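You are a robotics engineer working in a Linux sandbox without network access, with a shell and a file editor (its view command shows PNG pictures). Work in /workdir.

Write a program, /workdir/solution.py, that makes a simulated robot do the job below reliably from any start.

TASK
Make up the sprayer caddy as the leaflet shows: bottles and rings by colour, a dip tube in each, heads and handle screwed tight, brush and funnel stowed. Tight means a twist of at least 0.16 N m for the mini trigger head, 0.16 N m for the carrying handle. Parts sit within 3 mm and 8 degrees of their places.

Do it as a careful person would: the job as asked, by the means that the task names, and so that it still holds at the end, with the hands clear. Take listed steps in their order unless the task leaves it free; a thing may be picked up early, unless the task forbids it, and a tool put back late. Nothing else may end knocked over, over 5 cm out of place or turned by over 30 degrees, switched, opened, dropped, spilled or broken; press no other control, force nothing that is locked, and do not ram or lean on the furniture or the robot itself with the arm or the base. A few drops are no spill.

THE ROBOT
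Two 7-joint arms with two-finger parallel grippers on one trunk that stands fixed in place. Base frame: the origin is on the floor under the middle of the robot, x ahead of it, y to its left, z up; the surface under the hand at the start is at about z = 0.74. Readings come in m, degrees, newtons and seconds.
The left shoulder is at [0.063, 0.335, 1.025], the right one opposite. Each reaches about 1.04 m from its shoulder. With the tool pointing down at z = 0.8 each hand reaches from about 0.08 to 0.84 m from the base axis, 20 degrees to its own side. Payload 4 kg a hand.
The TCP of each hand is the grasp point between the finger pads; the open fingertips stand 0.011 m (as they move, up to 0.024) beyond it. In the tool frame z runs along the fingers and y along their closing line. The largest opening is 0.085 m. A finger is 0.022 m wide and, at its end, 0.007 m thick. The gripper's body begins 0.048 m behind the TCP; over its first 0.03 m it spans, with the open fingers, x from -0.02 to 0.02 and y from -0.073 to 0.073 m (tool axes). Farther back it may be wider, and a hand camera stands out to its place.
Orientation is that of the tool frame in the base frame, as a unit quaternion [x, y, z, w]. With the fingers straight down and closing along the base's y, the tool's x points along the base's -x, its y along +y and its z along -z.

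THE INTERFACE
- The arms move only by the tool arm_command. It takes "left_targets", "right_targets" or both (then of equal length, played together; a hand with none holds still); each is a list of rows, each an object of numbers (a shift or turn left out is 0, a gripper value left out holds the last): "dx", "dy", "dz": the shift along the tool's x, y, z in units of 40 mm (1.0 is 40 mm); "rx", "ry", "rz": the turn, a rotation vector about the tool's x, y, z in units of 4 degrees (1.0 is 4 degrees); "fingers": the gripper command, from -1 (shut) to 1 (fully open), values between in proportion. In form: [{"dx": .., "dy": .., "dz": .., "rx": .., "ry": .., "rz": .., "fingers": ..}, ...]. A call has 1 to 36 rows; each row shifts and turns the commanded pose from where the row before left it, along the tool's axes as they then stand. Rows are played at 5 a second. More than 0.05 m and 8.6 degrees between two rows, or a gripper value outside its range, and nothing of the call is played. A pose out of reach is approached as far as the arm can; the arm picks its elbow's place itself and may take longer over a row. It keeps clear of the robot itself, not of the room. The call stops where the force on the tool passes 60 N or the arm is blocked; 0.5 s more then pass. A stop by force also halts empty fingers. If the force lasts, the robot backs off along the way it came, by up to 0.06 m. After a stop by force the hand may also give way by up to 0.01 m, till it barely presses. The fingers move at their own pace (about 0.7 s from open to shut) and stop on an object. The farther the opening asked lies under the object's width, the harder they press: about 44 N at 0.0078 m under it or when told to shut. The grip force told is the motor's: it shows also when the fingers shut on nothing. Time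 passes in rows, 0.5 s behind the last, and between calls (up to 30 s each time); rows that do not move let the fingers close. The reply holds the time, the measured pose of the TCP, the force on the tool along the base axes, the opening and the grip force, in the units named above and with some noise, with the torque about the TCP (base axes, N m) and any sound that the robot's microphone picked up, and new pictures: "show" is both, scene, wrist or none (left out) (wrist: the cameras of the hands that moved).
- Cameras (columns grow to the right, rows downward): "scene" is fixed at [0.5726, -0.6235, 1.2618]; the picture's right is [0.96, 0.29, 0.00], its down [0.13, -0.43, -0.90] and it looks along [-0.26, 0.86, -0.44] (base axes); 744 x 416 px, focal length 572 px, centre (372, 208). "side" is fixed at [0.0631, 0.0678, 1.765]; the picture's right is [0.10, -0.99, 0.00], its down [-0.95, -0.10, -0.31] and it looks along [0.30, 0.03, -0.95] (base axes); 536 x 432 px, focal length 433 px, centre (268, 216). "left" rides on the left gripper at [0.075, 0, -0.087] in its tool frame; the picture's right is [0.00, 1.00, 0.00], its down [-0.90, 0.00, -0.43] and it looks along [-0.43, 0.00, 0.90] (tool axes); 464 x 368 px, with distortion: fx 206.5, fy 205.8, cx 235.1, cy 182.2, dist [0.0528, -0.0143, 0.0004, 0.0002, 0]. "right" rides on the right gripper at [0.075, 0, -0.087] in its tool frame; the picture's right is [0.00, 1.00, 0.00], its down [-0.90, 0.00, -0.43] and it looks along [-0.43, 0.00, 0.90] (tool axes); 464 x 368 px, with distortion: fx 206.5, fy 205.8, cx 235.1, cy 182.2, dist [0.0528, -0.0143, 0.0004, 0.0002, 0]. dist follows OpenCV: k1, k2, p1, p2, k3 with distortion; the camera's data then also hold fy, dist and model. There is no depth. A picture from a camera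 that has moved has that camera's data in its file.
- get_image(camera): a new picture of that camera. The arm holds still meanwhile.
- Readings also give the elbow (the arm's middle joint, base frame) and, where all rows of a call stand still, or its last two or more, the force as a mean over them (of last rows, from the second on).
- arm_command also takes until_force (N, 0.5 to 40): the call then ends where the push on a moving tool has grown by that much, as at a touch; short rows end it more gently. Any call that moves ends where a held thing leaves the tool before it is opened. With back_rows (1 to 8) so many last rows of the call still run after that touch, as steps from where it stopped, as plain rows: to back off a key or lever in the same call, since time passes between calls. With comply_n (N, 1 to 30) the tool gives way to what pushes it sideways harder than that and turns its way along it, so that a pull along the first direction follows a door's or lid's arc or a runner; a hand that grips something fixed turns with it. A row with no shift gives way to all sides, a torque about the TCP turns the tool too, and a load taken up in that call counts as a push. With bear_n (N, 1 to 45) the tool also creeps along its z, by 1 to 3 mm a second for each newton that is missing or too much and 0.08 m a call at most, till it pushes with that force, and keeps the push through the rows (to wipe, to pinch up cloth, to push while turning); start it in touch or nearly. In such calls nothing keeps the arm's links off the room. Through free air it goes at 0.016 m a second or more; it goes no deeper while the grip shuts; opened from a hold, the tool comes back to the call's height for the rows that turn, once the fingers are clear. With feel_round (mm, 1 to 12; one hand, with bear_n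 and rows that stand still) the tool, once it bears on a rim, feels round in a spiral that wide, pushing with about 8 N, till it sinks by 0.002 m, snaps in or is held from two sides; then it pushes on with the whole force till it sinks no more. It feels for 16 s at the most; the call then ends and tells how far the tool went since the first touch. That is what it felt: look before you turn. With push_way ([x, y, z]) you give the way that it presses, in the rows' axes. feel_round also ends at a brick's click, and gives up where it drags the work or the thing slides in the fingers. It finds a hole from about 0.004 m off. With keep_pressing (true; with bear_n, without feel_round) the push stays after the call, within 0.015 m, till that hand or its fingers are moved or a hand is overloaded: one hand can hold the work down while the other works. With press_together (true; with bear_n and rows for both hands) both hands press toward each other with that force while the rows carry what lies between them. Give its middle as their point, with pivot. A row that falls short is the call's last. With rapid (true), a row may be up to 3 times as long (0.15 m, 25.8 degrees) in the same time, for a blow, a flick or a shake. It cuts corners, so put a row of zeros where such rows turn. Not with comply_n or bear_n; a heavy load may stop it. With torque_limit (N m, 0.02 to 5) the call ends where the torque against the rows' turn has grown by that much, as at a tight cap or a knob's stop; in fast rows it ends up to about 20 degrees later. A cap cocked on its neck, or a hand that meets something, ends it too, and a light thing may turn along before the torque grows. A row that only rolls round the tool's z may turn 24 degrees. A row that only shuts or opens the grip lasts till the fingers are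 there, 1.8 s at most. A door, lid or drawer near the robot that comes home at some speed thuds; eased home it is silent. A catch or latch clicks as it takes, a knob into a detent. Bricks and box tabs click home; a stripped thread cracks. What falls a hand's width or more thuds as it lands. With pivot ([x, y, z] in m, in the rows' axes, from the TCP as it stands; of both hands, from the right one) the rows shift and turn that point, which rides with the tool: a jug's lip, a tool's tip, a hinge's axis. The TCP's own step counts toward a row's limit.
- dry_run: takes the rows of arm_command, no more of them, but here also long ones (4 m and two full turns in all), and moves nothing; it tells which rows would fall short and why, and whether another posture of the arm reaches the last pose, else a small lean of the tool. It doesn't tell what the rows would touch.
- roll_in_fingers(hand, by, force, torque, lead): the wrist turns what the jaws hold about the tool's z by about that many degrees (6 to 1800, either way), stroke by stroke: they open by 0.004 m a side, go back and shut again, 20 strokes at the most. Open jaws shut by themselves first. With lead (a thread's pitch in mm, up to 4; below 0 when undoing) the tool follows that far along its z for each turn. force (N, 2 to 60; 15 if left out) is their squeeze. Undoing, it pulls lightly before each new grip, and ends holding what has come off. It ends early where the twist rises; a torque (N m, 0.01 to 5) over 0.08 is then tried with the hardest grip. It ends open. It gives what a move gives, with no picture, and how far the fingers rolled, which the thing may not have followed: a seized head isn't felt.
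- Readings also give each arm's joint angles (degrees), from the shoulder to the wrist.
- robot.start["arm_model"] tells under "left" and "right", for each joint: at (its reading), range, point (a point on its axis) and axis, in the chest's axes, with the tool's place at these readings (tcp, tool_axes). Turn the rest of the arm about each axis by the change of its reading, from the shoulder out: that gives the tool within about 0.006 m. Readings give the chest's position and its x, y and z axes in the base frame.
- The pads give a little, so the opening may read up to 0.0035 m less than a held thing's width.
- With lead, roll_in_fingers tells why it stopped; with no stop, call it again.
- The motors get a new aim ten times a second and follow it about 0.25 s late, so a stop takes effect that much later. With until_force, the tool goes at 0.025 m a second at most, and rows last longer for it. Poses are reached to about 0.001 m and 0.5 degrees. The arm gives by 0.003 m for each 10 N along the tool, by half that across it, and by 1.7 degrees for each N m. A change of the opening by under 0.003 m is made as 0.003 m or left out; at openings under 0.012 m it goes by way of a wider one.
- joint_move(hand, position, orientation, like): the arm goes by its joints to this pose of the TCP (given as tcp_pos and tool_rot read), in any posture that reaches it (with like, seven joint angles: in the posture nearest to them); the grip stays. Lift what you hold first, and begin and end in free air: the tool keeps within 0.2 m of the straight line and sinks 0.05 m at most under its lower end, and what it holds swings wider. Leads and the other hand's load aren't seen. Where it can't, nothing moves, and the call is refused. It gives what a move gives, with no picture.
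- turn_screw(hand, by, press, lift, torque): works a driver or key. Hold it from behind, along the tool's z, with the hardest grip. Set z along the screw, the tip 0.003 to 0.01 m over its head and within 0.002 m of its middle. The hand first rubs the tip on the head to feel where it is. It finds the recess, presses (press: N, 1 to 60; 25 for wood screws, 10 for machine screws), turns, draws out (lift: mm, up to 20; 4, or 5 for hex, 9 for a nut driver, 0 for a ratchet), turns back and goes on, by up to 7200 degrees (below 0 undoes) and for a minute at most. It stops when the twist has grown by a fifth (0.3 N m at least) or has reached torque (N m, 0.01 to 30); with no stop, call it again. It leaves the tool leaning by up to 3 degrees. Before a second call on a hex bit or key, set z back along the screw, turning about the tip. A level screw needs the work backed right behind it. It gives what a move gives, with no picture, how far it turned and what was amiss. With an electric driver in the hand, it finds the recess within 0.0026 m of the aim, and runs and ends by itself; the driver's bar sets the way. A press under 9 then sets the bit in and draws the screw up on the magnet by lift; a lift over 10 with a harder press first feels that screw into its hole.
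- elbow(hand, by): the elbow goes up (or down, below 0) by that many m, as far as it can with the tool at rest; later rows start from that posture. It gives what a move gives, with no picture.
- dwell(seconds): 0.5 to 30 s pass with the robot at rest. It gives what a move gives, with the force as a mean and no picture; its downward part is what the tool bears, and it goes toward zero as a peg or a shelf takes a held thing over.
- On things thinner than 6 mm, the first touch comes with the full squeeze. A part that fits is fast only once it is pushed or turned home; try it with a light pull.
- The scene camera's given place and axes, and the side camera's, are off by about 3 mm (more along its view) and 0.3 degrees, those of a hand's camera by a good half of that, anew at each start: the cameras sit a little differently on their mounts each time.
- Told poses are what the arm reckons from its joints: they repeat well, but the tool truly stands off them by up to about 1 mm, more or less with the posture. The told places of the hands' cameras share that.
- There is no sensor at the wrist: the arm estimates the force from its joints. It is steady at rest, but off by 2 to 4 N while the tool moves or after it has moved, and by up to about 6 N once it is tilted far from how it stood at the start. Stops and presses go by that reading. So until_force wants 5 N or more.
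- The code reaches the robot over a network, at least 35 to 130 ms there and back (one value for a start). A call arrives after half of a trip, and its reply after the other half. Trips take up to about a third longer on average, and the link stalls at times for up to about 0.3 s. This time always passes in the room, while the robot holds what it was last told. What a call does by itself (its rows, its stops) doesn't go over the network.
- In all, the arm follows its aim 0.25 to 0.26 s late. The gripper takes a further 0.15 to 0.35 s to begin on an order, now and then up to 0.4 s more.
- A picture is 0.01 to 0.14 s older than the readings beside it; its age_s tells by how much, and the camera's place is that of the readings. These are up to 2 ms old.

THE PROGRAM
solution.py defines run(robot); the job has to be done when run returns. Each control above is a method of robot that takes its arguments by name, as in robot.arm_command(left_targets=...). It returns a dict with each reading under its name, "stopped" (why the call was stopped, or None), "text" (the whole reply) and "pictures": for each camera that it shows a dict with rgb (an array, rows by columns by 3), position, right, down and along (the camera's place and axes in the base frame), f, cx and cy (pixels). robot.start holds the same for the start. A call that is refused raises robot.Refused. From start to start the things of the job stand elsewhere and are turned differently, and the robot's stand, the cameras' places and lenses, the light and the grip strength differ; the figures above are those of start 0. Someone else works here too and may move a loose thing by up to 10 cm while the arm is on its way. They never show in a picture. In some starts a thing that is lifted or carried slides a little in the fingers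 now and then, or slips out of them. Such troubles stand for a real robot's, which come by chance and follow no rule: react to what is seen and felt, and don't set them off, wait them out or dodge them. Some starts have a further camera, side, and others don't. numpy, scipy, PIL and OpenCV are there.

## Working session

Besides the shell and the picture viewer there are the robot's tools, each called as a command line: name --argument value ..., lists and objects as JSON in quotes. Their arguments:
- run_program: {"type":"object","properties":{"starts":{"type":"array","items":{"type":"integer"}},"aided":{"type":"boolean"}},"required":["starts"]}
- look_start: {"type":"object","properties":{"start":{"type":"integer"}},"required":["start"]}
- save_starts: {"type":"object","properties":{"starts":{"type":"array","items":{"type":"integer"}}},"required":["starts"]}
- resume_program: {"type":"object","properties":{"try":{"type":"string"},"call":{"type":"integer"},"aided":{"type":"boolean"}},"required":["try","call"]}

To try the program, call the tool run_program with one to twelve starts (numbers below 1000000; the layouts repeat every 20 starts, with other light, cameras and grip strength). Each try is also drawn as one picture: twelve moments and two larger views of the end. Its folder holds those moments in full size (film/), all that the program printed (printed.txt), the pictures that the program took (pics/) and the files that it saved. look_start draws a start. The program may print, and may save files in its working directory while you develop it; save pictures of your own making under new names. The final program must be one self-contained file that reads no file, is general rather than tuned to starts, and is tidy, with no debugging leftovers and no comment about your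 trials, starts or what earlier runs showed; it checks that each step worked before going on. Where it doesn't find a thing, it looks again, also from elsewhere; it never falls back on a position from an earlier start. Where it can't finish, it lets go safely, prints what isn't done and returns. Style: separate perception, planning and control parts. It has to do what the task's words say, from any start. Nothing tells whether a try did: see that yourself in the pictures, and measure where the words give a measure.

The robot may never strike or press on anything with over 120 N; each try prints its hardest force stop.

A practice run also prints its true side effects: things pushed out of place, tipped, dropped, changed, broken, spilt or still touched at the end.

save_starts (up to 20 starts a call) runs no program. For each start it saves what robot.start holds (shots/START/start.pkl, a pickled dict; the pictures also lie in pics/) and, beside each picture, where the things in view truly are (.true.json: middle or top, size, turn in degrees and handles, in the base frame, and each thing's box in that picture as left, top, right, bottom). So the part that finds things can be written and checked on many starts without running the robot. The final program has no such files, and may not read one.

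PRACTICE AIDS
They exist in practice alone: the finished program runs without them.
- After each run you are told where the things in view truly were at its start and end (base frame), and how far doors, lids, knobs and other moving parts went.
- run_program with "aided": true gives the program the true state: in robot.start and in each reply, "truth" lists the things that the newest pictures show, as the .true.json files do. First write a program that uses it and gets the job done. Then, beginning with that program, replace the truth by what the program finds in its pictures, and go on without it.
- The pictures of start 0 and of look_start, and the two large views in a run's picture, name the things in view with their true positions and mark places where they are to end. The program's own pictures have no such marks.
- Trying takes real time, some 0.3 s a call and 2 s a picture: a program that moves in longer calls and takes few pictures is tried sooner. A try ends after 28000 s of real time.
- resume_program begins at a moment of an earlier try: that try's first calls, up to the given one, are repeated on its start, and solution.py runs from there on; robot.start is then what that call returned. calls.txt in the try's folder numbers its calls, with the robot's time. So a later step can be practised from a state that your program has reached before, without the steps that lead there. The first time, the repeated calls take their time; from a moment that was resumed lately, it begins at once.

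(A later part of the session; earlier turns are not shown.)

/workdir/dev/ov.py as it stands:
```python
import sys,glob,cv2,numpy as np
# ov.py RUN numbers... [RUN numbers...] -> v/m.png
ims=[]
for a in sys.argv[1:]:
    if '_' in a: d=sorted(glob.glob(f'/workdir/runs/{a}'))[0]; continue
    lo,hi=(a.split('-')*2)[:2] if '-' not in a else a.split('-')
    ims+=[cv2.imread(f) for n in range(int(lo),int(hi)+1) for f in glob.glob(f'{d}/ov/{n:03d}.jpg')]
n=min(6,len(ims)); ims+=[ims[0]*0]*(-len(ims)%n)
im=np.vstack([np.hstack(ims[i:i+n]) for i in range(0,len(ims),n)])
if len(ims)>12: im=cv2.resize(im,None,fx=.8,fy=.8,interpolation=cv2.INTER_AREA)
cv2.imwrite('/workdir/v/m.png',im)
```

```bash
cd /workdir; python3 dev/ov.py 032_start53 134-141; awk '{t=$1+0} t>=905 && t<=1030' runs/032_start53/log.txt | cut -c1-200
```

```text
906s c562 u85    . arm_c l 1 {'until_force': 12.0} [0.585  0.0112 0.916 ] F [0.5, 1.3, 0.1] Mz 0.23 w 0.0178 17.3 q [  34   47    8   59   -8   74 -119]
911s c563 u85    . arm_c l 22 {'until_force': 7.0} [0.5857 0.011  0.8944] F [0.7, 1.5, 1.1] Mz 0.23 w 0.0178 17.3 q [  34   48    8   62   -8   70 -119] stopped in row 21 (left hand): the force on the
911s c563 u85     . off [ 0.4 -0.7  8.8]
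911s c563 u85  in: head True calls 2 d[ 0.4 -0.7  0.8] r[-0.  -0.3  0.1] seat [0.5863 0.0121 0.842 ]
919s c564 u86    . arm_c l 36 {'bear_n': 12, 'torque_limit': 0.35} [0.5869 0.0092 0.8915] F [-2.0, 4.7, 11.6] Mz 0.2 w 0.0178 16.9 q [ 15  55 -42  59  36  76 105]
919s c564 u86     . off [-0.9 -1.1 -0.8]
919s c564 u86   wind 249.7 twist 0.2 w0.0178
919s c565 u86    . arm_c l 1  [0.5866 0.009  0.8916] F [-0.4, 4.2, 6.5] Mz 0.13 w 0.0178 17.3 q [ 15  55 -42  59  36  76 105]
919s c565 u86  THREAD True sunk 2.8 wound 250
920s c566 u86    . arm_c l 2  [0.5866 0.0089 0.8916] F [-0.3, 4.0, 6.5] Mz 0.13 w 0.0178 16.9 q [ 15  55 -42  59  36  76 105]
924s c567 u86    . arm_c l 10 {'bear_n': 12, 'torque_limit': 0.35} [0.5858 0.0095 0.8906] F [0.6, 2.2, 11.6] Mz 0.27 w 0.0178 16.8 q [ 10  58 -54  61  45  78 161]
924s c567 u86     . off [ 1.  -1.  -0.5]
924s c567 u86   wind 309.9 twist 0.27 w0.0178
925s c568 u86    . arm_c l 1  [0.5858 0.0096 0.8906] F [0.2, 1.8, 6.6] Mz 0.25 w 0.0178 16.7 q [ 10  58 -54  61  45  78 161]
927s c569 u86    . arm_c l 1  [0.5857 0.0098 0.8905] F [1.5, 0.5, -0.3] Mz 0.22 w 0.0851 0.1 q [ 10  58 -54  61  44  78 161]
928s c570 u86    . arm_c l 1  [0.5862 0.0115 0.8862] F [1.4, 0.1, 0.7] Mz 0.26 w 0.0851 0.1 q [ 11  59 -53  58  44  80 163]
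928s c570 u86     . off [-0.8  0.1 -4.4]
933s c571 u86    . arm_c l 24  [0.5871 0.0105 0.8911] F [1.4, 0.3, 0.5] Mz 0.2 w 0.0851 0.1 q [ 24  50 -16  59  13  72  -2]
934s c572 u86    . arm_c l 1  [0.5877 0.0114 0.8911] F [1.6, 0.4, 0.1] Mz 0.23 w 0.0178 17.3 q [ 24  50 -16  59  13  72  -2]
940s c573 u86    . arm_c l 26 {'bear_n': 12, 'torque_limit': 0.35} [0.5876 0.0096 0.8886] F [-3.4, 0.7, 10.8] Mz 0.18 w 0.0178 16.9 q [ 12  58 -51  58  43  80 163]
940s c573 u86     . off [ 0.6 -2.1 -0.7]
940s c573 u86   wind 489.9 twist 0.18 w0.0178
941s c574 u86    . arm_c l 1  [0.588  0.0092 0.8887] F [-4.3, 3.2, 8.3] Mz 0.21 w 0.0178 16.8 q [ 12  59 -51  58  43  80 163]
943s c575 u86    . arm_c l 1  [0.5881 0.0096 0.8888] F [-1.4, 1.5, 0.4] Mz 0.2 w 0.0851 0.1 q [ 12  58 -51  58  42  80 163]
944s c576 u86    . arm_c l 1  [0.5879 0.0107 0.8839] F [-0.9, 0.3, 1.6] Mz 0.33 w 0.0851 0.0 q [ 12  59 -51  58  43  79 163]
944s c576 u86     . off [ 0.9 -0.7 -4.7]
950s c577 u86    . arm_c l 24  [0.5868 0.0113 0.8886] F [1.6, 0.7, -0.6] Mz 0.22 w 0.0851 0.0 q [ 25  50 -14  60  11  71  -1]
951s c578 u86    . arm_c l 1  [0.5867 0.0113 0.8889] F [1.6, 0.7, -0.8] Mz 0.22 w 0.0178 18.1 q [ 25  50 -14  60  11  71  -1]
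957s c579 u86    . arm_c l 25 {'bear_n': 12, 'torque_limit': 0.35} [0.5863 0.0104 0.8867] F [-2.1, 2.5, 13.5] Mz 0.19 w 0.0178 17.3 q [ 12  58 -48  59  40  78 154]
957s c579 u86     . off [-0.8 -1.1 -0.5]
957s c579 u86   wind 659.8 twist 0.19 w0.0178
958s c580 u86    . arm_c l 1  [0.5861 0.0106 0.8867] F [-0.3, 1.9, 6.5] Mz 0.18 w 0.0178 17.9 q [ 12  57 -48  59  40  78 154]
960s c581 u86    . arm_c l 1  [0.5861 0.0109 0.8866] F [1.2, 0.8, 0.0] Mz 0.16 w 0.0851 0.0 q [ 12  57 -48  59  40  78 154]
961s c582 u86    . arm_c l 1  [0.5864 0.011  0.8822] F [1.6, 1.8, 1.0] Mz 0.22 w 0.0847 0.1 q [ 12  58 -48  60  40  78 154]
961s c582 u86     . off [-0.6 -0.4 -4.5]
967s c583 u86    . arm_c l 24  [0.588  0.0124 0.8859] F [1.3, 0.0, -0.8] Mz 0.23 w 0.0847 0.0 q [27 50 -9 59  7 72 -8]
967s c583 u86     . off [ 1.   1.  -0.8]
969s c584 u86    . arm_c l 1  [0.5871 0.0112 0.8868] F [0.8, 0.3, -1.8] Mz 0.21 w 0.0178 17.7 q [27 50 -9 59  7 72 -9]
971s c585 u86    . arm_c l 4 {'bear_n': 18.0} [0.5881 0.0098 0.8858] F [-3.6, 3.0, 17.5] Mz 0.22 w 0.0178 17.2 q [27 50 -9 59  7 71 -9]
971s c585 u86     . off [ 0.1 -2.6 -0.1]
972s c586 u86    . arm_c l 5 {'bear_n': 18.0} [0.5883 0.0098 0.8856] F [-2.1, 3.0, 18.3] Mz 0.35 w 0.0178 17.2 q [ 26  50 -11  59   9  71   0]
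972s c586 u86     . off [ 0.1 -2.4  5.7]
972s c586 u86   wind 669.7 twist 0.35 w0.0178
974s c587 u86    . arm_c l 5 {'bear_n': 18.0} [0.5883 0.009  0.8857] F [-3.3, 3.2, 18.5] Mz 0.31 w 0.0178 17.7 q [ 25  51 -13  59  11  71   9]
974s c587 u86     . off [ 0.  -3.   6.2]
974s c587 u86   wind 679.4 twist 0.31 w0.0178
976s c588 u86    . arm_c l 5 {'bear_n': 18.0} [0.5878 0.0086 0.8855] F [-2.9, 0.3, 17.9] Mz 0.13 w 0.0178 17.6 q [ 24  51 -16  59  13  71  18]
976s c588 u86     . off [-0.6 -3.2  6. ]
976s c588 u86   wind 689.6 twist 0.13 w0.0178
978s c589 u86    . arm_c l 5 {'bear_n': 18.0} [0.5878 0.0085 0.8854] F [-4.2, 0.6, 18.6] Mz 0.16 w 0.0178 17.7 q [ 24  51 -18  59  14  72  27]
978s c589 u86     . off [-0.6 -3.   5.9]
978s c589 u86   wind 699.4 twist 0.16 w0.0178
979s c590 u86    . arm_c l 5 {'bear_n': 18.0} [0.5873 0.0085 0.8855] F [-5.7, 1.9, 17.7] Mz 0.34 w 0.0178 17.9 q [ 22  51 -20  59  16  72  36]
979s c590 u86     . off [-1.1 -2.8  6.3]
979s c590 u86   wind 709.6 twist 0.34 w0.0178
980s c591 u86    . arm_c l 3 {'bear_n': 18.0} [0.5873 0.0083 0.8854] F [-5.4, 3.2, 19.5] Mz 0.35 w 0.0178 18.0 q [ 22  52 -21  59  17  72  40]
980s c591 u86     . off [-1.1 -2.9  5.8]
980s c591 u86   wind 713.5 twist 0.35 w0.0178
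982s c592 u86    . arm_c l 3 {'bear_n': 18.0} [0.5871 0.0085 0.8854] F [-5.4, 1.4, 18.3] Mz 0.3 w 0.0178 17.6 q [ 22  52 -22  59  18  72  43]
982s c592 u86     . off [-1.3 -2.6  6.5]
982s c592 u86   wind 717.4 twist 0.3 w0.0178
983s c593 u86    . arm_c l 3 {'bear_n': 18.0} [0.587  0.0083 0.8854] F [-5.4, 2.3, 17.9] Mz 0.37 w 0.0178 17.4 q [ 22  52 -23  59  18  72  47]
983s c593 u86     . off [-1.3 -2.7  6.1]
983s c593 u86   wind 721.5 twist 0.37 w0.0178
984s c594 u86    . arm_c l 3 {'bear_n': 18.0} [0.5871 0.0082 0.8854] F [-6.5, 2.8, 18.2] Mz 0.34 w 0.0178 17.5 q [ 21  52 -24  59  19  72  50]
984s c594 u86     . off [-1.2 -2.7  5.9]
984s c594 u86   wind 725.4 twist 0.34 w0.0178
985s c595 u86    . arm_c l 3 {'bear_n': 18.0} [0.5869 0.0083 0.8851] F [-4.9, 2.3, 16.5] Mz 0.34 w 0.0178 17.0 q [ 21  52 -24  59  20  72  54]
985s c595 u86     . off [-1.4 -2.5  5.7]
985s c595 u86   wind 729.4 twist 0.34 w0.0178
987s c596 u86    . arm_c l 3 {'bear_n': 18.0} [0.5872 0.0081 0.8852] F [-6.3, 2.3, 17.9] Mz 0.39 w 0.0185 17.2 q [ 21  52 -25  58  20  73  57]
987s c596 u86     . off [-1.  -2.6  5.6]
987s c596 u86   wind 733.2 twist 0.39 w0.0185
988s c597 u87    . arm_c l 3 {'bear_n': 18.0} [0.5866 0.0085 0.8852] F [-7.5, 2.2, 18.4] Mz 0.41 w 0.0185 17.1 q [ 20  52 -26  59  21  73  61]
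988s c597 u87     . off [-1.6 -2.2  5.9]
988s c597 u87   wind 737.2 twist 0.41 w0.0185
989s c598 u87    . arm_c l 3 {'bear_n': 18.0} [0.5871 0.009  0.8853] F [-5.9, 2.9, 17.8] Mz 0.33 w 0.0185 17.6 q [ 20  52 -27  59  22  73  64]
989s c598 u87     . off [-1.  -1.6  6.2]
989s c598 u87   wind 740.9 twist 0.33 w0.0185
990s c599 u87    . arm_c l 3 {'bear_n': 18.0} [0.5879 0.0096 0.8854] F [-4.9, 3.1, 17.6] Mz 0.51 w 0.0185 18.3 q [ 20  53 -28  59  23  73  68]
990s c599 u87     . off [-0.1 -0.9  6. ]
990s c599 u87   wind 745.0 twist 0.51 w0.0185
992s c600 u87    . arm_c l 3 {'bear_n': 18.0} [0.5885 0.0101 0.8852] F [-3.1, 4.6, 18.2] Mz 0.64 w 0.0185 18.4 q [ 19  53 -28  59  24  73  72]
992s c600 u87     . off [ 0.5 -0.3  5.6]
992s c600 u87   wind 748.9 twist 0.64 w0.0185
992s c600 u87  tight head from -70 turned 749 spin 151
992s c601 u87    . arm_c l 1  [0.5881 0.0104 0.8852] F [-2.3, 3.2, 10.9] Mz 0.57 w 0.0185 18.7 q [ 19  53 -28  59  24  73  72]
994s c602 u87    . arm_c l 1  [0.5887 0.0104 0.8851] F [1.6, 1.0, -0.5] Mz 0.24 w 0.0325 0.1 q [ 19  53 -28  59  24  73  72]
996s c603 u87    . arm_c l 5 {'until_force': 12.0} [0.5891 0.0098 0.9226] F [1.0, 2.0, 0.4] Mz 0.15 w 0.0325 0.0 q [ 20  51 -29  55  23  78  73]
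996s c603 u87     . off [ 0.5 -0.6 -7.5]
997s c604 u87    . arm_c l 2  [0.5891 0.0098 0.9224] F [1.0, 2.2, 0.5] Mz 0.14 w 0.0325 0.2 q [ 20  51 -29  55  23  78  73]
997s c605 u87  recheck caddy True m-0.41 s0.54 d[-1.   8.6  0. ] r[ 0.   0.  -6.9]  v126 
997s c605 u87  inspect head at the yellow pocket False m-0.36 s0.36 d[ 6.4 -3.8  2.5] r[  0.2   0.7 -37.4]  v126 ov137
1000s c606 u87    . arm_c l 1  [0.5891 0.0099 0.9225] F [1.0, 2.0, 0.4] Mz 0.16 w 0.0851 0.1 q [ 20  51 -29  55  23  78  73]
1004s c607 u87    . arm_c l 16  [ 0.5047 -0.0537  0.9788] F [1.5, 1.8, -1.3] Mz 0.19 w 0.0851 0.0 q [ 39  41  -4  58   2  80 -42]
1005s c608 u87    . arm_c l 2  [ 0.5044 -0.0533  0.9787] F [1.0, 1.4, -1.6] Mz 0.23 w 0.0851 0.1 q [ 39  41  -4  58   2  80 -42]
1006s c610 u88    . arm_c l 3  [0.604  0.0056 0.9785] F [-0.3, 1.1, -0.2] Mz 0.13 w 0.0851 0.0 q [ 30  50  -3  42   2  88 -31]
1007s c611 u88    . arm_c l 2  [0.6041 0.0063 0.9783] F [0.0, 1.8, -0.6] Mz 0.14 w 0.0851 0.0 q [ 30  49  -3  43   2  88 -32]
1008s c613 u88    . arm_c l 3  [0.5045 0.0661 0.9788] F [1.0, 1.0, 0.0] Mz 0.17 w 0.0851 0.1 q [ 28  31  -4  77   2  72 -32]
1010s c614 u88    . arm_c l 2  [0.5046 0.0661 0.9781] F [0.6, 1.6, -0.1] Mz 0.17 w 0.0851 0.1 q [ 28  31  -4  77   2  72 -32]
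1010s c615 u88  recheck caddy True m-0.31 s0.45 d[0. 0. 0.] r[0. 0. 0.]  v129 
1010s c615 u90  inspect head at the yellow pocket False m-0.37 s0.45 d[ 5.7 -1.9 -8.4] r[  0.8  -0.6 -21. ]  v129 ov138
1010s c615 u90 PRINT Trouble: the head at the yellow pocket does not sit as it should.
1013s c616 u90    . arm_c l 2  [0.5046 0.0661 0.9781] F [0.6, 1.7, -0.2] Mz 0.17 w 0.0851 0.0 q [ 28  31  -4  77   2  72 -32]
1014s c617 u90    . arm_c r 2  [ 0.5601 -0.3462  1.4189] F [-1.0, 1.1, 1.1] Mz -0.37 w 0.0633 0.0 q [-11   0  -7  57  -4  73   4]
1015s c618 u90    . arm_c l 1  [0.5046 0.0661 0.9781] F [0.7, 1.6, -0.2] Mz 0.17 w 0.0851 0.1 q [ 28  31  -4  77   2  72 -32]
1016s c619 u90    . arm_c l 3  [ 0.5158 -0.0485  0.9492] F [0.8, 1.1, 1.2] Mz 0.26 w 0.0851 0.1 q [ 38  43  -4  60   3  77 -41]
1017s c620 u90    . arm_c l 2  [ 0.5155 -0.0482  0.9499] F [1.0, 0.7, 1.1] Mz 0.26 w 0.0851 0.1 q [ 38  43  -4  61   2  76 -41]
1018s c622 u90    . arm_c l 3  [0.6156 0.0118 0.9503] F [1.1, 1.5, -1.3] Mz 0.27 w 0.0851 0.0 q [ 28  51  -3  44   2  85 -30]
1019s c623 u90    . arm_c l 2  [0.6152 0.0118 0.9501] F [0.4, 1.9, -1.2] Mz 0.22 w 0.0851 0.0 q [ 29  51  -3  44   2  84 -31]
1021s c625 u90    . arm_c l 3  [0.5148 0.0719 0.9509] F [2.9, 0.8, 0.7] Mz 0.22 w 0.0851 0.1 q [ 28  33  -4  78   3  68 -32]
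1022s c626 u90    . arm_c l 2  [0.5151 0.0717 0.9505] F [2.8, 0.7, 0.7] Mz 0.24 w 0.0851 0.1 q [ 28  34  -4  78   3  68 -32]
1023s c628 u90    . arm_c l 1  [0.5151 0.0717 0.9505] F [2.9, 0.7, 0.7] Mz 0.23 w 0.0851 0.0 q [ 28  34  -4  78   3  68 -32]
1024s c629 u90    . arm_c l 3  [ 0.5045 -0.0542  0.9497] F [0.9, 0.9, 1.0] Mz 0.26 w 0.0851 0.1 q [ 39  42  -4  62   3  76 -43]
1025s c630 u90    . arm_c l 2  [ 0.5044 -0.0538  0.95  ] F [1.2, 0.6, 1.4] Mz 0.23 w 0.0851 0.0 q [ 39  42  -4  62   2  76 -42]
1026s c632 u90    . arm_c l 3  [0.6039 0.0051 0.9491] F [0.0, 1.0, 0.8] Mz 0.24 w 0.0851 0.0 q [ 29  50  -3  46   2  84 -31]
1026s c632 u90     . off [-0.5 -0.9 -0.9]
1027s c633 u90    . arm_c l 2  [0.6042 0.0057 0.9501] F [0.6, 0.8, 1.3] Mz 0.22 w 0.0851 0.0 q [ 30  50  -3  47   2  83 -32]
1029s c635 u90    . arm_c l 3  [0.5042 0.0658 0.9501] F [-0.6, -1.1, 0.0] Mz 0.14 w 0.0851 0.1 q [ 27  33  -6  80   3  67 -33]
1030s c636 u90    . arm_c l 2  [0.5042 0.0659 0.9501] F [-0.5, -1.0, -0.4] Mz 0.19 w 0.0851 0.0 q [ 27  33  -6  80   3  68 -33]
1030s c637 u92 search head m-0.53 s0.55 True 21 [0.5718 0.1219 0.7687] tilt 145  ov139
1030s c637 u92 HUNT head None 0
1030s c637 u92 TAKE head left tilt 0 w18 at [ 0.4091 -0.0752  0.8044] cost 0.06 open 0.032 rise 0.020 0.0015
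```

View /workdir/v/m.png

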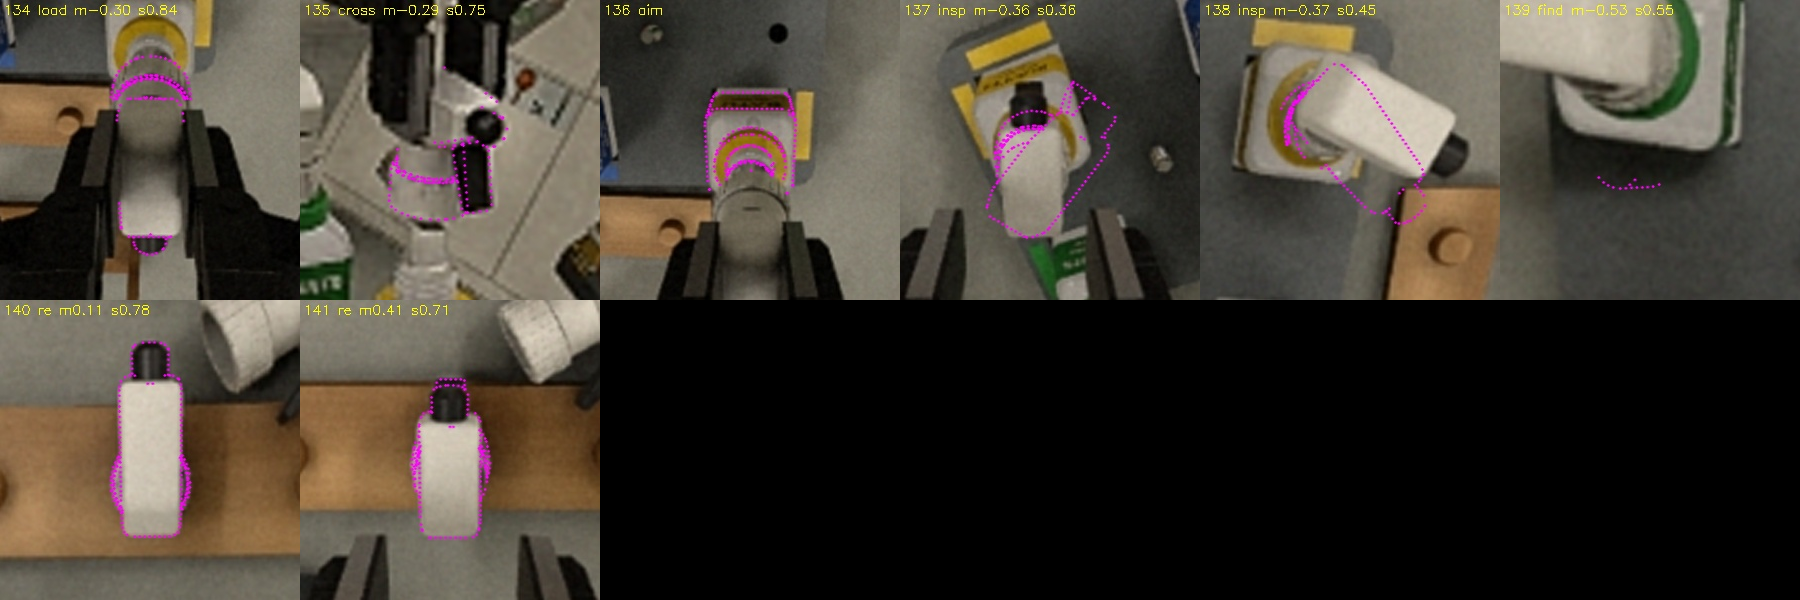

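```bash
cd /workdir; cat src/c2_find.py; grep "recheck caddy" runs/032_start53/log.txt | awk '{t=$1+0} t>=800 && t<=1200' | cut -c1-160; cat dev/cp.py; cat dev/t63.py
```

```text
# ======================================================================================
# Perception: finding things
# ======================================================================================

def table_profile(views, xs, ys):
    """Each view's log colours on a grid over the table top; NaN where the view does not show it."""
    points = box(xs, ys, [TABLE])
    grids = []
    for view in views:
        pixels, depth = view.project(points)
        colours = np.log(sample(cv2.GaussianBlur(view.rgb.astype(np.float32), (0, 0), 0.8), pixels) + 12)
        colours[~view.covers(pixels, depth) | (sample(view.masked.astype(np.float32), pixels) > 0)] = np.nan
        grids.append(colours.reshape(len(xs), len(ys), 3))
    return np.array(grids)


def typical(samples):
    """For each row, the median of its valid samples, or 0 where there are too few."""
    return np.array([np.median(row[np.isfinite(row)]) if np.isfinite(row).sum() > 25 else 0.0 for row in samples])


def mount_error(views):
    """How a hand's camera sits off its told place, from where its pictures show the hand's own fingers."""
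    first = views[0]
    fingers = Thing("fingers", pads_shape(first.openings[first.hand]), np.eye(4), hand=first.hand)
    fit_edges([Unknown(fingers, 2.0, 0.02, pivot=CAMERA[:3, 3])], views, blurs=COARSE)
    camera = invert(first.tools[first.hand]) @ first.pose
    return invert(camera) @ invert(fingers.pose) @ camera


def find_wall(views):
    """The y of the wall on the left, from the dark line at its foot; None if no such line shows."""
    ys = np.arange(0.36, 0.76, 0.002)
    grids = table_profile(views, np.arange(0.3, 0.85, 0.005), ys).mean(axis=3)
    valleys = np.minimum(grids[..., 16:], grids[..., :-16]) - grids[..., 8:-8]
    depths = typical(valleys.reshape(-1, len(ys) - 16).T)
    return ys[np.argmax(depths) + 8] if depths.max() > 0.025 else None


def find_edge(views):
    """The x of the table's near edge, from the change of colour there; None if no clear change shows."""
    xs = np.arange(0.212, 0.42, 0.002)
    grids = table_profile(views, xs, np.arange(-0.25, 0.42, 0.005))
    changes = np.linalg.norm(grids[:, 4:] - grids[:, :-4], axis=3)
    changes = typical(changes.swapaxes(0, 1).reshape(len(xs) - 4, -1))
    return xs[np.argmax(changes) + 2] if changes.max() > 0.25 else None


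class Evidence:
    """What some views say for or against each tone, leaving out what known things account for."""

    def __init__(self, views, known):
        self.views, self.known = list(views), list(known)
        self._maps = {}

    def only(self, views):
        part = Evidence(views, self.known)
        part._maps = self._maps
        return part

    def map(self, view, tone):
        """From -1 (not that tone) to 1 for each pixel; 0 where the pixel tells nothing."""
        if (view, tone) not in self._maps:
            values = view.tone(tone).astype(np.float32) / 255
            values = values * 1.6 - 0.6 if tone == "white" else values * 2 - 1
            alike = {"black", "dark"} if tone in ("black", "dark") else None if tone == "print" else {tone}
            backdrops = [thing for thing in self.known if thing.kind == "leaflet"]
            explained = view.silhouette(self.known, alike) | view.silhouette(backdrops)
            if tone == "orange":
                values[view.silhouette(self.known, {"wood"}) & (values < 0.9)] = -0.5
            values[explained] = np.minimum(values[explained], 0)
            values[view.masked] = 0
            self._maps[view, tone] = values
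        return self._maps[view, tone]

    def layer(self, tone, height, xs, ys):
        """The views' mean evidence for a tone on a level grid."""
        points = box(xs, ys, [height])
        total, count = np.zeros(len(points), np.float32), np.zeros(len(points), np.float32)
        for view in self.views:
            pixels, depth = view.project(points)
            values = sample(self.map(view, tone), pixels) * view.covers(pixels, depth)
            total += values
            count += values != 0
        return ((total - 0.5) / (count + 0.5)).reshape(len(xs), len(ys))

    def match(self, thing, poses):
        """For each pose, how well the thing's tones meet the pictures (-1 to 1), and how much of it was seen."""
        skin = thing.shape.skin
        total, seen = np.zeros((2, len(skin), len(poses)))
        for view in self.views:
            placed = view.tools[thing.hand] @ poses if thing.hand else poses
            R, t = placed[:, :3, :3], placed[:, :3, 3]
            sight = np.argmax((np.einsum("nji,nj->ni", R, view.eye - t) - thing.shape.centre) @ Shape.SIGHTS.T, axis=1)
            for k, (tone, (points, areas)) in enumerate(skin.items()):
                world = points @ R.transpose(0, 2, 1) + t[:, None]
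                pixels, depth = view.project(world)
                share = areas[sight] * view.covers(pixels, depth)
                if not share.any():
                    continue
                if len(poses) == 1:
                    share[0] *= ~view.hidden(world[0], self.known)
                values = sample(self.map(view, tone), pixels)
                total[k] += np.sum(share * np.where(share > 0, values, np.maximum(values, 0)), axis=1)
                seen[k] += np.sum(np.maximum(share, 0) * np.where(values == 0, 0.3, 1), axis=1)
        return all_of(total / (seen + 0.2)) - 0.1 / (seen.mean(axis=0) + 0.2), seen.mean(axis=0)


def all_of(scores):
    """Joins the scores of several tones so that none of them may be missing."""
    return 0.6 * np.mean(scores, axis=0) + 0.4 * np.min(scores, axis=0)


def resting_poses(thing, floor, askew):
    """Poses in which the thing rests on a floor or, if askew, leans at any angle, with its centre over the origin."""
    shape, turns, ups = thing.shape, KINDS[thing.kind].turns, KINDS[thing.kind].ups
    if askew:
        ups = spread_directions(20) if turns else [turn(Y, angle) @ Z for angle in range(0, 181, 20)]
    poses = []
    for up in ups:
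        period = 360 if abs(up[2]) < 0.999 else 360 / turns if turns else 1
        step = np.clip(np.degrees(0.008 / shape.radius) * (1.7 if thing.kind == "head" or askew else 1), 3, 30)
        for yaw in np.arange(0, period, step):
            R = turn(Z, yaw) @ swing(up, Z)
            poses.append(pose([*-(R @ shape.centre)[:2], floor - (shape.corners @ R[2]).min()], R))
    return np.array(poses)


def propose(evidence, thing, poses, area, count):
    """Slides each pose over the area and returns the placings that the evidence favours most."""
    cell = np.clip(thing.shape.radius / 20, 4 * MM, 10 * MM)
    rim = int(1.1 * thing.shape.radius / cell) + 3
    xs, ys = (np.arange(low - rim * cell, high + rim * cell, cell) for low, high in area.T)
    rows, columns = len(xs) - 2 * rim, len(ys) - 2 * rim
    layers, found = {}, []
    for T in poses:
        from_above = Shape.SIGHTS @ T[2, :3] > 0.75
        votes = np.zeros((len(thing.shape.skin), rows, columns), np.float32)
        for k, (tone, (points, areas)) in enumerate(thing.shape.skin.items()):
            weights = areas[from_above].mean(axis=0)
            count_here = 10 + 50 // len(votes)
            marks = (np.arange(count_here) + 0.5) * np.abs(weights).sum() / count_here
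            chosen = np.searchsorted(np.cumsum(np.abs(weights)), marks)
            for point, inside in zip(carry(T, points[chosen]), weights[chosen] > 0):
                level = round(max(point[2], TABLE) / (2 * cell))
                if (tone, level) not in layers:
                    layer = evidence.layer(tone, level * 2 * cell, xs, ys)
                    layers[tone, level] = {True: layer, False: -np.maximum(layer, 0)}
                i, j = np.round(point[:2] / cell).astype(int) + rim
                votes[k] += layers[tone, level][inside][i:i + rows, j:j + columns]
            votes[k] /= max(1, np.sum(weights[chosen] > 0))
        votes = all_of(votes)
        peaks = np.argwhere((votes == cv2.dilate(votes, np.ones((7, 7), np.uint8))) & (votes > -0.9))
        for i, j in peaks[np.argsort(-votes[tuple(peaks.T)])[:8]]:
            found.append((votes[i, j], shifted(T, [xs[i + rim], ys[j + rim], 0])))
    found.sort(key=lambda entry: -entry[0])
    return np.array([T for _, T in found[:count]]).reshape(-1, 4, 4)


def difference(thing, A, B):
    """How far the thing's surface moves, at most, between two poses; turns that cannot be seen do not count."""
    turns, shape = KINDS[thing.kind].turns, thing.shape
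    if not turns:
        ends = np.array([[0, 0, shape.low[2]], [0, 0, shape.high[2]]])
        return np.linalg.norm(carry(A, ends) - carry(B, ends), axis=1).max()
    corners = box(*np.c_[shape.low, shape.high])
    return min(np.linalg.norm(carry(A, corners) - carry(B @ pose(rotation=turn(Z, 360 * k / turns)), corners), axis=1).max()
               for k in range(turns))


def distinct(thing, poses, apart, count):
    """The first poses that differ from all those before them."""
    kept = []
    for T in poses:
        if all(difference(thing, T, other) > apart for other in kept):
            kept.append(T)
            if len(kept) == count:
                break
    return np.array(kept).reshape(-1, 4, 4)


def jitter(thing, poses, shift, tilt, random):
    """The poses, each moved at random and turned about the thing's centre."""
    spins = Rotation.from_rotvec(np.radians(tilt) * random.normal(size=(len(poses), 3))).as_matrix()
    centres = poses[:, :3, :3] @ thing.shape.centre + poses[:, :3, 3]
    moved = poses.copy()
    moved[:, :3, :3] = spins @ poses[:, :3, :3]
    moved[:, :3, 3] = centres - moved[:, :3, :3] @ thing.shape.centre + np.multiply(shift, MM) * random.normal(size=centres.shape)
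    return moved


def climb(evidence, thing, poses, shift, tilt, rounds=6, tries=14):
    """Improves each pose's match by ever smaller random steps; the best come first."""
    random = np.random.default_rng(1)
    for scale in np.geomspace(1, 0.25, rounds):
        trials = jitter(thing, np.repeat(poses, tries, axis=0), scale * np.array(shift), scale * np.array(tilt), random)
        trials[::tries] = poses
        scores = evidence.match(thing, trials)[0]
        if not thing.hand:
            lowest = (trials[:, 2, :3] @ thing.shape.corners.T).min(axis=1) + trials[:, 2, 3]
            scores -= 40 * np.maximum(TABLE - 1 * MM - lowest, 0)
        scores = scores.reshape(-1, tries)
        poses = trials.reshape(-1, tries, 4, 4)[np.arange(len(poses)), scores.argmax(axis=1)]
    return poses[np.argsort(-scores.max(axis=1))]


@dataclass
class Sighting:
    thing: Thing
    match: float = -1.0     # of its tones
    support: float = 0.0    # of its edges
    edges: int = 0          # how many points on its edges the views should show
    in_sight: bool = False  # whether they show enough of its place to tell

    @property
    def quality(self):
        return 0.4 * self.match + 0.6 * self.support

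    @property
    def weight(self):
        """How much of the pictures it explains."""
        return (self.support - 0.35) * self.edges

    @property
    def credible(self):
        if not self.thing.hand and self.thing.lowest < TABLE - 12 * MM:
            return False
        return self.support >= (0.3 if self.thing.kind == "leaflet" else np.interp(self.match, [-0.25, 0.15], [0.52, 0.41]))


def examine(evidence, thing, shift, tilt, pivot=None, blurs=MEDIUM):
    """Fits the thing's edges from where it is thought to be, and judges the result."""
    unknown = Unknown(thing, shift, tilt, pivot)
    fit_edges([unknown], evidence.views, evidence.known, blurs=blurs)
    match, seen = evidence.match(thing, thing.pose[None])
    return Sighting(thing, match[0], unknown.support * min(1, unknown.seen / 30), unknown.seen,
                    unknown.seen >= 30 and seen[0] > 0.3)


def judge(evidence, thing):
    """How well the views bear out a thing just where it is."""
    return examine(evidence, thing.at(thing.pose, thing.hand), 0.01, 0.01, blurs=FINE[-1:])


def stands(thing):
    return thing.pose[2, 2] > 0.9999


def freedom(thing):
    """How far (mm) and about which axes (degrees) a resting thing may differ from a rough pose."""
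    spread = min(12, np.degrees(0.005 / thing.shape.radius))
    if stands(thing):
        return (3, 3, 0.7), (0.01, 0.01, spread)
    return (3, 3, 3), (spread if thing.kind in ("head", "funnel") else spread / 2,) * 3


def polish(evidence, sighting, shift, tilt, tries=3):
    """Starts the fit anew from nearby and look-alike poses, in case it stuck short of the best one."""
    random, thing = np.random.default_rng(2), sighting.thing
    changes = [np.eye(4)]
    if thing.kind == "head":
        changes += [pose(rotation=turn(Z, roll)) for roll in (18, -18)]
    elif thing.kind == "handle" and not thing.hand and not stands(thing):
        changes.append(turned(np.eye(4), Y, 180, thing.shape.centre))
    for k in range(len(changes) + tries):
        thing = sighting.thing
        T = thing.pose @ changes[k] if k < len(changes) else jitter(thing, thing.pose[None], shift, tilt, random)[0]
        sighting = max(sighting, examine(evidence, thing.at(T, thing.hand), shift, tilt), key=lambda option: option.quality)
    return sighting


def is_vacant(thing, poses, known):
    """For each pose, whether no known thing is there already."""
    centres = poses[:, :3, :3] @ thing.shape.centre + poses[:, :3, 3]
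    vacant = np.ones(len(poses), bool)
    for other in known if len(poses) else ():
        if not other.hand:
            vacant &= other.shape.distance(carry(invert(other.pose), centres)) > -2 * MM
            vacant &= (other.kind != thing.kind) | (np.linalg.norm(centres - other.centre, axis=1) > 15 * MM)
    return vacant


def is_plausible(sighting, known):
    """Whether enough is seen of a thing that may lie anyhow, and it keeps out of the known things."""
    points = carry(sighting.thing.pose, sighting.thing.shape.probes)
    return sighting.edges >= 60 and all(other.hand or other.shape.nearest(carry(invert(other.pose), points), 0) > -6 * MM
                                        for other in known)


def search(views, known, thing, area, floors, guesses=(), askew=False):
    """The best sighting of a thing that rests on one of the floors in the area, or at one of the guessed poses."""
    kind, evidence = thing.kind, Evidence(views, known)
    count = 2 if askew or kind in ("leaflet", "rack", "board") else 1

    def around(T):
        return evidence.only(view for view in views if view.covers(*view.project(carry(T, thing.shape.centre)), border=-60))

    def examine_at(T):
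        return examine(around(T), thing.at(T), *freedom(thing.at(T)))

    poses = np.vstack([resting_poses(thing, floor, askew) for floor in floors])
    if kind == "leaflet":
        poses = poses[poses[:, 0, 0] > 0.85]
    poses = propose(evidence, thing, poses, area, 600 * count)
    many = dict(head=6, funnel=2).get(kind, 1)
    poses = poses[is_vacant(thing, poses, known)]
    poses = poses[np.argsort(-evidence.match(thing, poses)[0])] if len(poses) else poses
    poses = distinct(thing, poses[:200 * count], max(15 * MM, 0.2 * thing.shape.radius), 5 * many * count)
    poses = [climb(around(T), thing, T[None], *freedom(thing.at(T)))[0] for T in poses]
    poses.sort(key=lambda T: -around(T).match(thing, np.array([T, T]))[0][0])
    sightings = [sighting for sighting in map(examine_at, poses[:(2 + many) * count]) if not askew or is_plausible(sighting, known)]
    sightings += map(examine_at, guesses)
    best = max(sightings, key=lambda sighting: (sighting.credible, sighting.quality), default=Sighting(thing))
    if best.in_sight:
        best = polish(around(best.thing.pose), best, *freedom(best.thing), tries=4 * (many > 1) * (1 + (best.support < 0.62)))
    return best
834s c518 u79  recheck caddy True m-0.28 s0.74 d[-1.6 -0.2  0. ] r[ 0.  -0.  -0.2]  v115 
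899s c556 u83  recheck caddy True m-0.14 s0.70 d[2.6 0.1 0. ] r[-0.  0.  0.]  v123 
903s c560 u83  recheck caddy True m0.16 s0.71 d[-0.2 -0.2  0. ] r[-0.  0. -0.]  v124 
997s c605 u87  recheck caddy True m-0.41 s0.54 d[-1.   8.6  0. ] r[ 0.   0.  -6.9]  v126 
1010s c615 u88  recheck caddy True m-0.31 s0.45 d[0. 0. 0.] r[0. 0. 0.]  v129 
1065s c654 u93  recheck caddy True m-0.12 s0.72 d[10.4 -1.2  0. ] r[ 0. -0.  0.]  v139 
1069s c658 u94  recheck caddy True m0.08 s0.81 d[0.1 0.2 0. ] r[ 0.  0. -0.]  v140 
1153s c696 u96  recheck caddy True m-0.30 s0.81 d[-2.2 -0.3  0. ] r[ 0.  -0.  -0.1]  v142 
from dv import *
class FakeRobot:
    Refused=Exception
    def __init__(s,start): s.start=start
def load_cp(run,call):
    cp=pickle.load(open(sorted(glob.glob(f'/workdir/runs/{run}*/cp/{call}.pkl'))[0],'rb')); j=Job(FakeRobot(cp['start'])); sc=j.scene
    sc.bench=Bench(cp['wall'],cp.get('edge')); sc.things=[make(k,P,c) for k,P,c,h in cp['things']]; j.body.mounts=cp['mounts']
    for x,(i,spin,done) in zip(sc.slots,cp['slots']): x.part=None if i is None else sc.things[i]; x.spin=spin; x.done=done; x.wound=x.fit.winding*done
    return j
def load_views(run,want,fixed=False):
    out={}; f=open(sorted(glob.glob(f'/workdir/runs/{run}*/views.pkl'))[0],'rb')
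    while True:
        try: i,cam,pic,png,mount,tools,openings,col,things=pickle.load(f)
        except EOFError: return out
        if i in want and cam in HANDS or fixed and cam not in HANDS:
            v=View(dict(pic,rgb=cv2.imdecode(png,1)),mount,cam if cam in HANDS else None,tools,openings,col); v.things=[make(k,P,c).at(P,h) for k,P,c,h in things]; out[i if cam in HANDS else cam]=v
def sd(st): return st and (f"{st.hand} tilt {angle_between(st.tool[:3,2],-Z):.0f} w{st.grasp.width/MM:.0f} at {st.tool[:3,3]} cost {st.cost:.2f}" if isinstance(st,Stop) else f"meet {st.taker} {st.cost:.2f}")
from cp import *
def mk(e):
    i,cam,pic,png,mount,tools,openings,col,things=e
    v=View(dict(pic,rgb=cv2.imdecode(png,1)),mount,cam if cam in HANDS else None,tools,openings,col); v.things=[make(k,P,c).at(P,h) for k,P,c,h in things]; v.index=i; return v
C=pickle.load(open('/workdir/dev/offers.pkl','rb'))
def dp(A,B): return f"d{((B[:3,3]-A[:3,3])*1000).round(1)} r{np.degrees(rotation_vector(B[:3,:3]@A[:3,:3].T)).round(1)}"
def setup(c):
    own=mk(c['own']); tk=[mk(e) for e in c['taker']]; things=tk[-1].things; part=next(t for t in things if t.hand); others=[t for t in things if t is not part]
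    return own,tk,part,others
if __name__=='__main__':
    c=[c for c in C if c['run']=='031_start38' and 'v148' in c['line']][0]
    own,tk,part,others=setup(c)
    ev=Evidence(tk,others); sp=(3,min(6,np.degrees(0.004/part.shape.radius)))
    a=examine(ev,part.at(part.pose,part.hand),*sp,blurs=COARSE); b=polish(ev,a,*sp,tries=2+5*(a.support<.65))
    j=examine(Evidence(tk+[own],others),part.at(part.pose,part.hand),*sp,blurs=COARSE)
    k=examine(ev,j.thing.at(j.thing.pose,part.hand),1.2,1.5,blurs=FINE)
    rows=[]
    for n,s in (('prior',judge(ev,part)),('a',a),('b',b),('joint',j),('k',k)):
        print(n,f'{s.support:.2f} {s.match:.2f}',s.edges,dp(part.pose,s.thing.pose),[round(judge(ev.only([v]),s.thing).support,2) for v in tk+[own]])
        rows.append(np.vstack([closeup(v,s.thing,others,300,1.3) for v in tk+[own]]))
    cv2.imwrite('/workdir/v/m.png',np.hstack(rows)[...,::-1])
```

```bash
cd /workdir; for d in runs/031_start* runs/032_start*; do grep -h -A14 " tight " $d/log.txt | grep "recheck caddy" | awk -v d=$d '{print d,$0}' | sed 's/runs.//' | cut -c1-150; done | awk '{s=$0; sub(/.* s0\./,"",s); if (s+0<66) print}'; echo; grep -h " search " runs/03[012]_start*/log.txt | grep True | awk '{for(i=1;i<=NF;i++) if($i=="True"){e=$(i+1)}; if (e<90) print e,$0}' | sort -n | cut -c1-150 | head -40
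```

```text
031_start38 1761s c1032 u126  recheck caddy True m-0.17 s0.65 d[-0.8 -0.4  0. ] r[-0.  -0.  -0.4]  v187 
031_start39 973s c600 u82  recheck caddy False m-0.26 s0.39 d[0. 0. 0.] r[0. 0. 0.]  v117 ov138
031_start40 1234s c722 u97  recheck caddy True m-0.28 s0.60 d[-4.3  5.9  0. ] r[ 0.  -0.  -3.1]  v135 
031_start42 1132s c652 u96  recheck caddy True m-0.54 s0.54 d[2.8 5.1 0. ] r[ 0.   0.  -4.9]  v131 
031_start42 1265s c719 u102  recheck caddy True m-0.18 s0.64 d[ 2.5 -1.8  0. ] r[-0. -0. -0.]  v138 
031_start42 1495s c835 u113  recheck caddy True m-0.03 s0.61 d[ 2.9 -2.5  0. ] r[-0.  0. -1.]  v153 
031_start43 1409s c805 u100  recheck caddy True m-0.06 s0.65 d[-0.3  0.8  0. ] r[ 0.  -0.  -0.1]  v145 
031_start44 1187s c751 u176  recheck caddy True m-0.20 s0.65 d[ 0.2 -1.1  0. ] r[ 0.   0.  -0.9]  v174 
031_start44 1792s c1071 u202  recheck caddy True m-0.35 s0.61 d[ 1.1 -1.6  0. ] r[-0.   0.  -0.2]  v217 
032_start47 1512s c866 u114  recheck caddy True m-0.31 s0.64 d[ 3.7 -0.5  0. ] r[ 0.  -0.  -6.5]  v163 
032_start48 1482s c858 u109  recheck caddy True m-0.37 s0.60 d[0.5 1.  0. ] r[ 0. -0. -0.]  v151 
032_start53 997s c605 u87  recheck caddy True m-0.41 s0.54 d[-1.   8.6  0. ] r[ 0.   0.  -6.9]  v126 

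21 1030s c637 u92 search head m-0.53 s0.55 True 21 [0.5718 0.1219 0.7687] tilt 145  ov139
```

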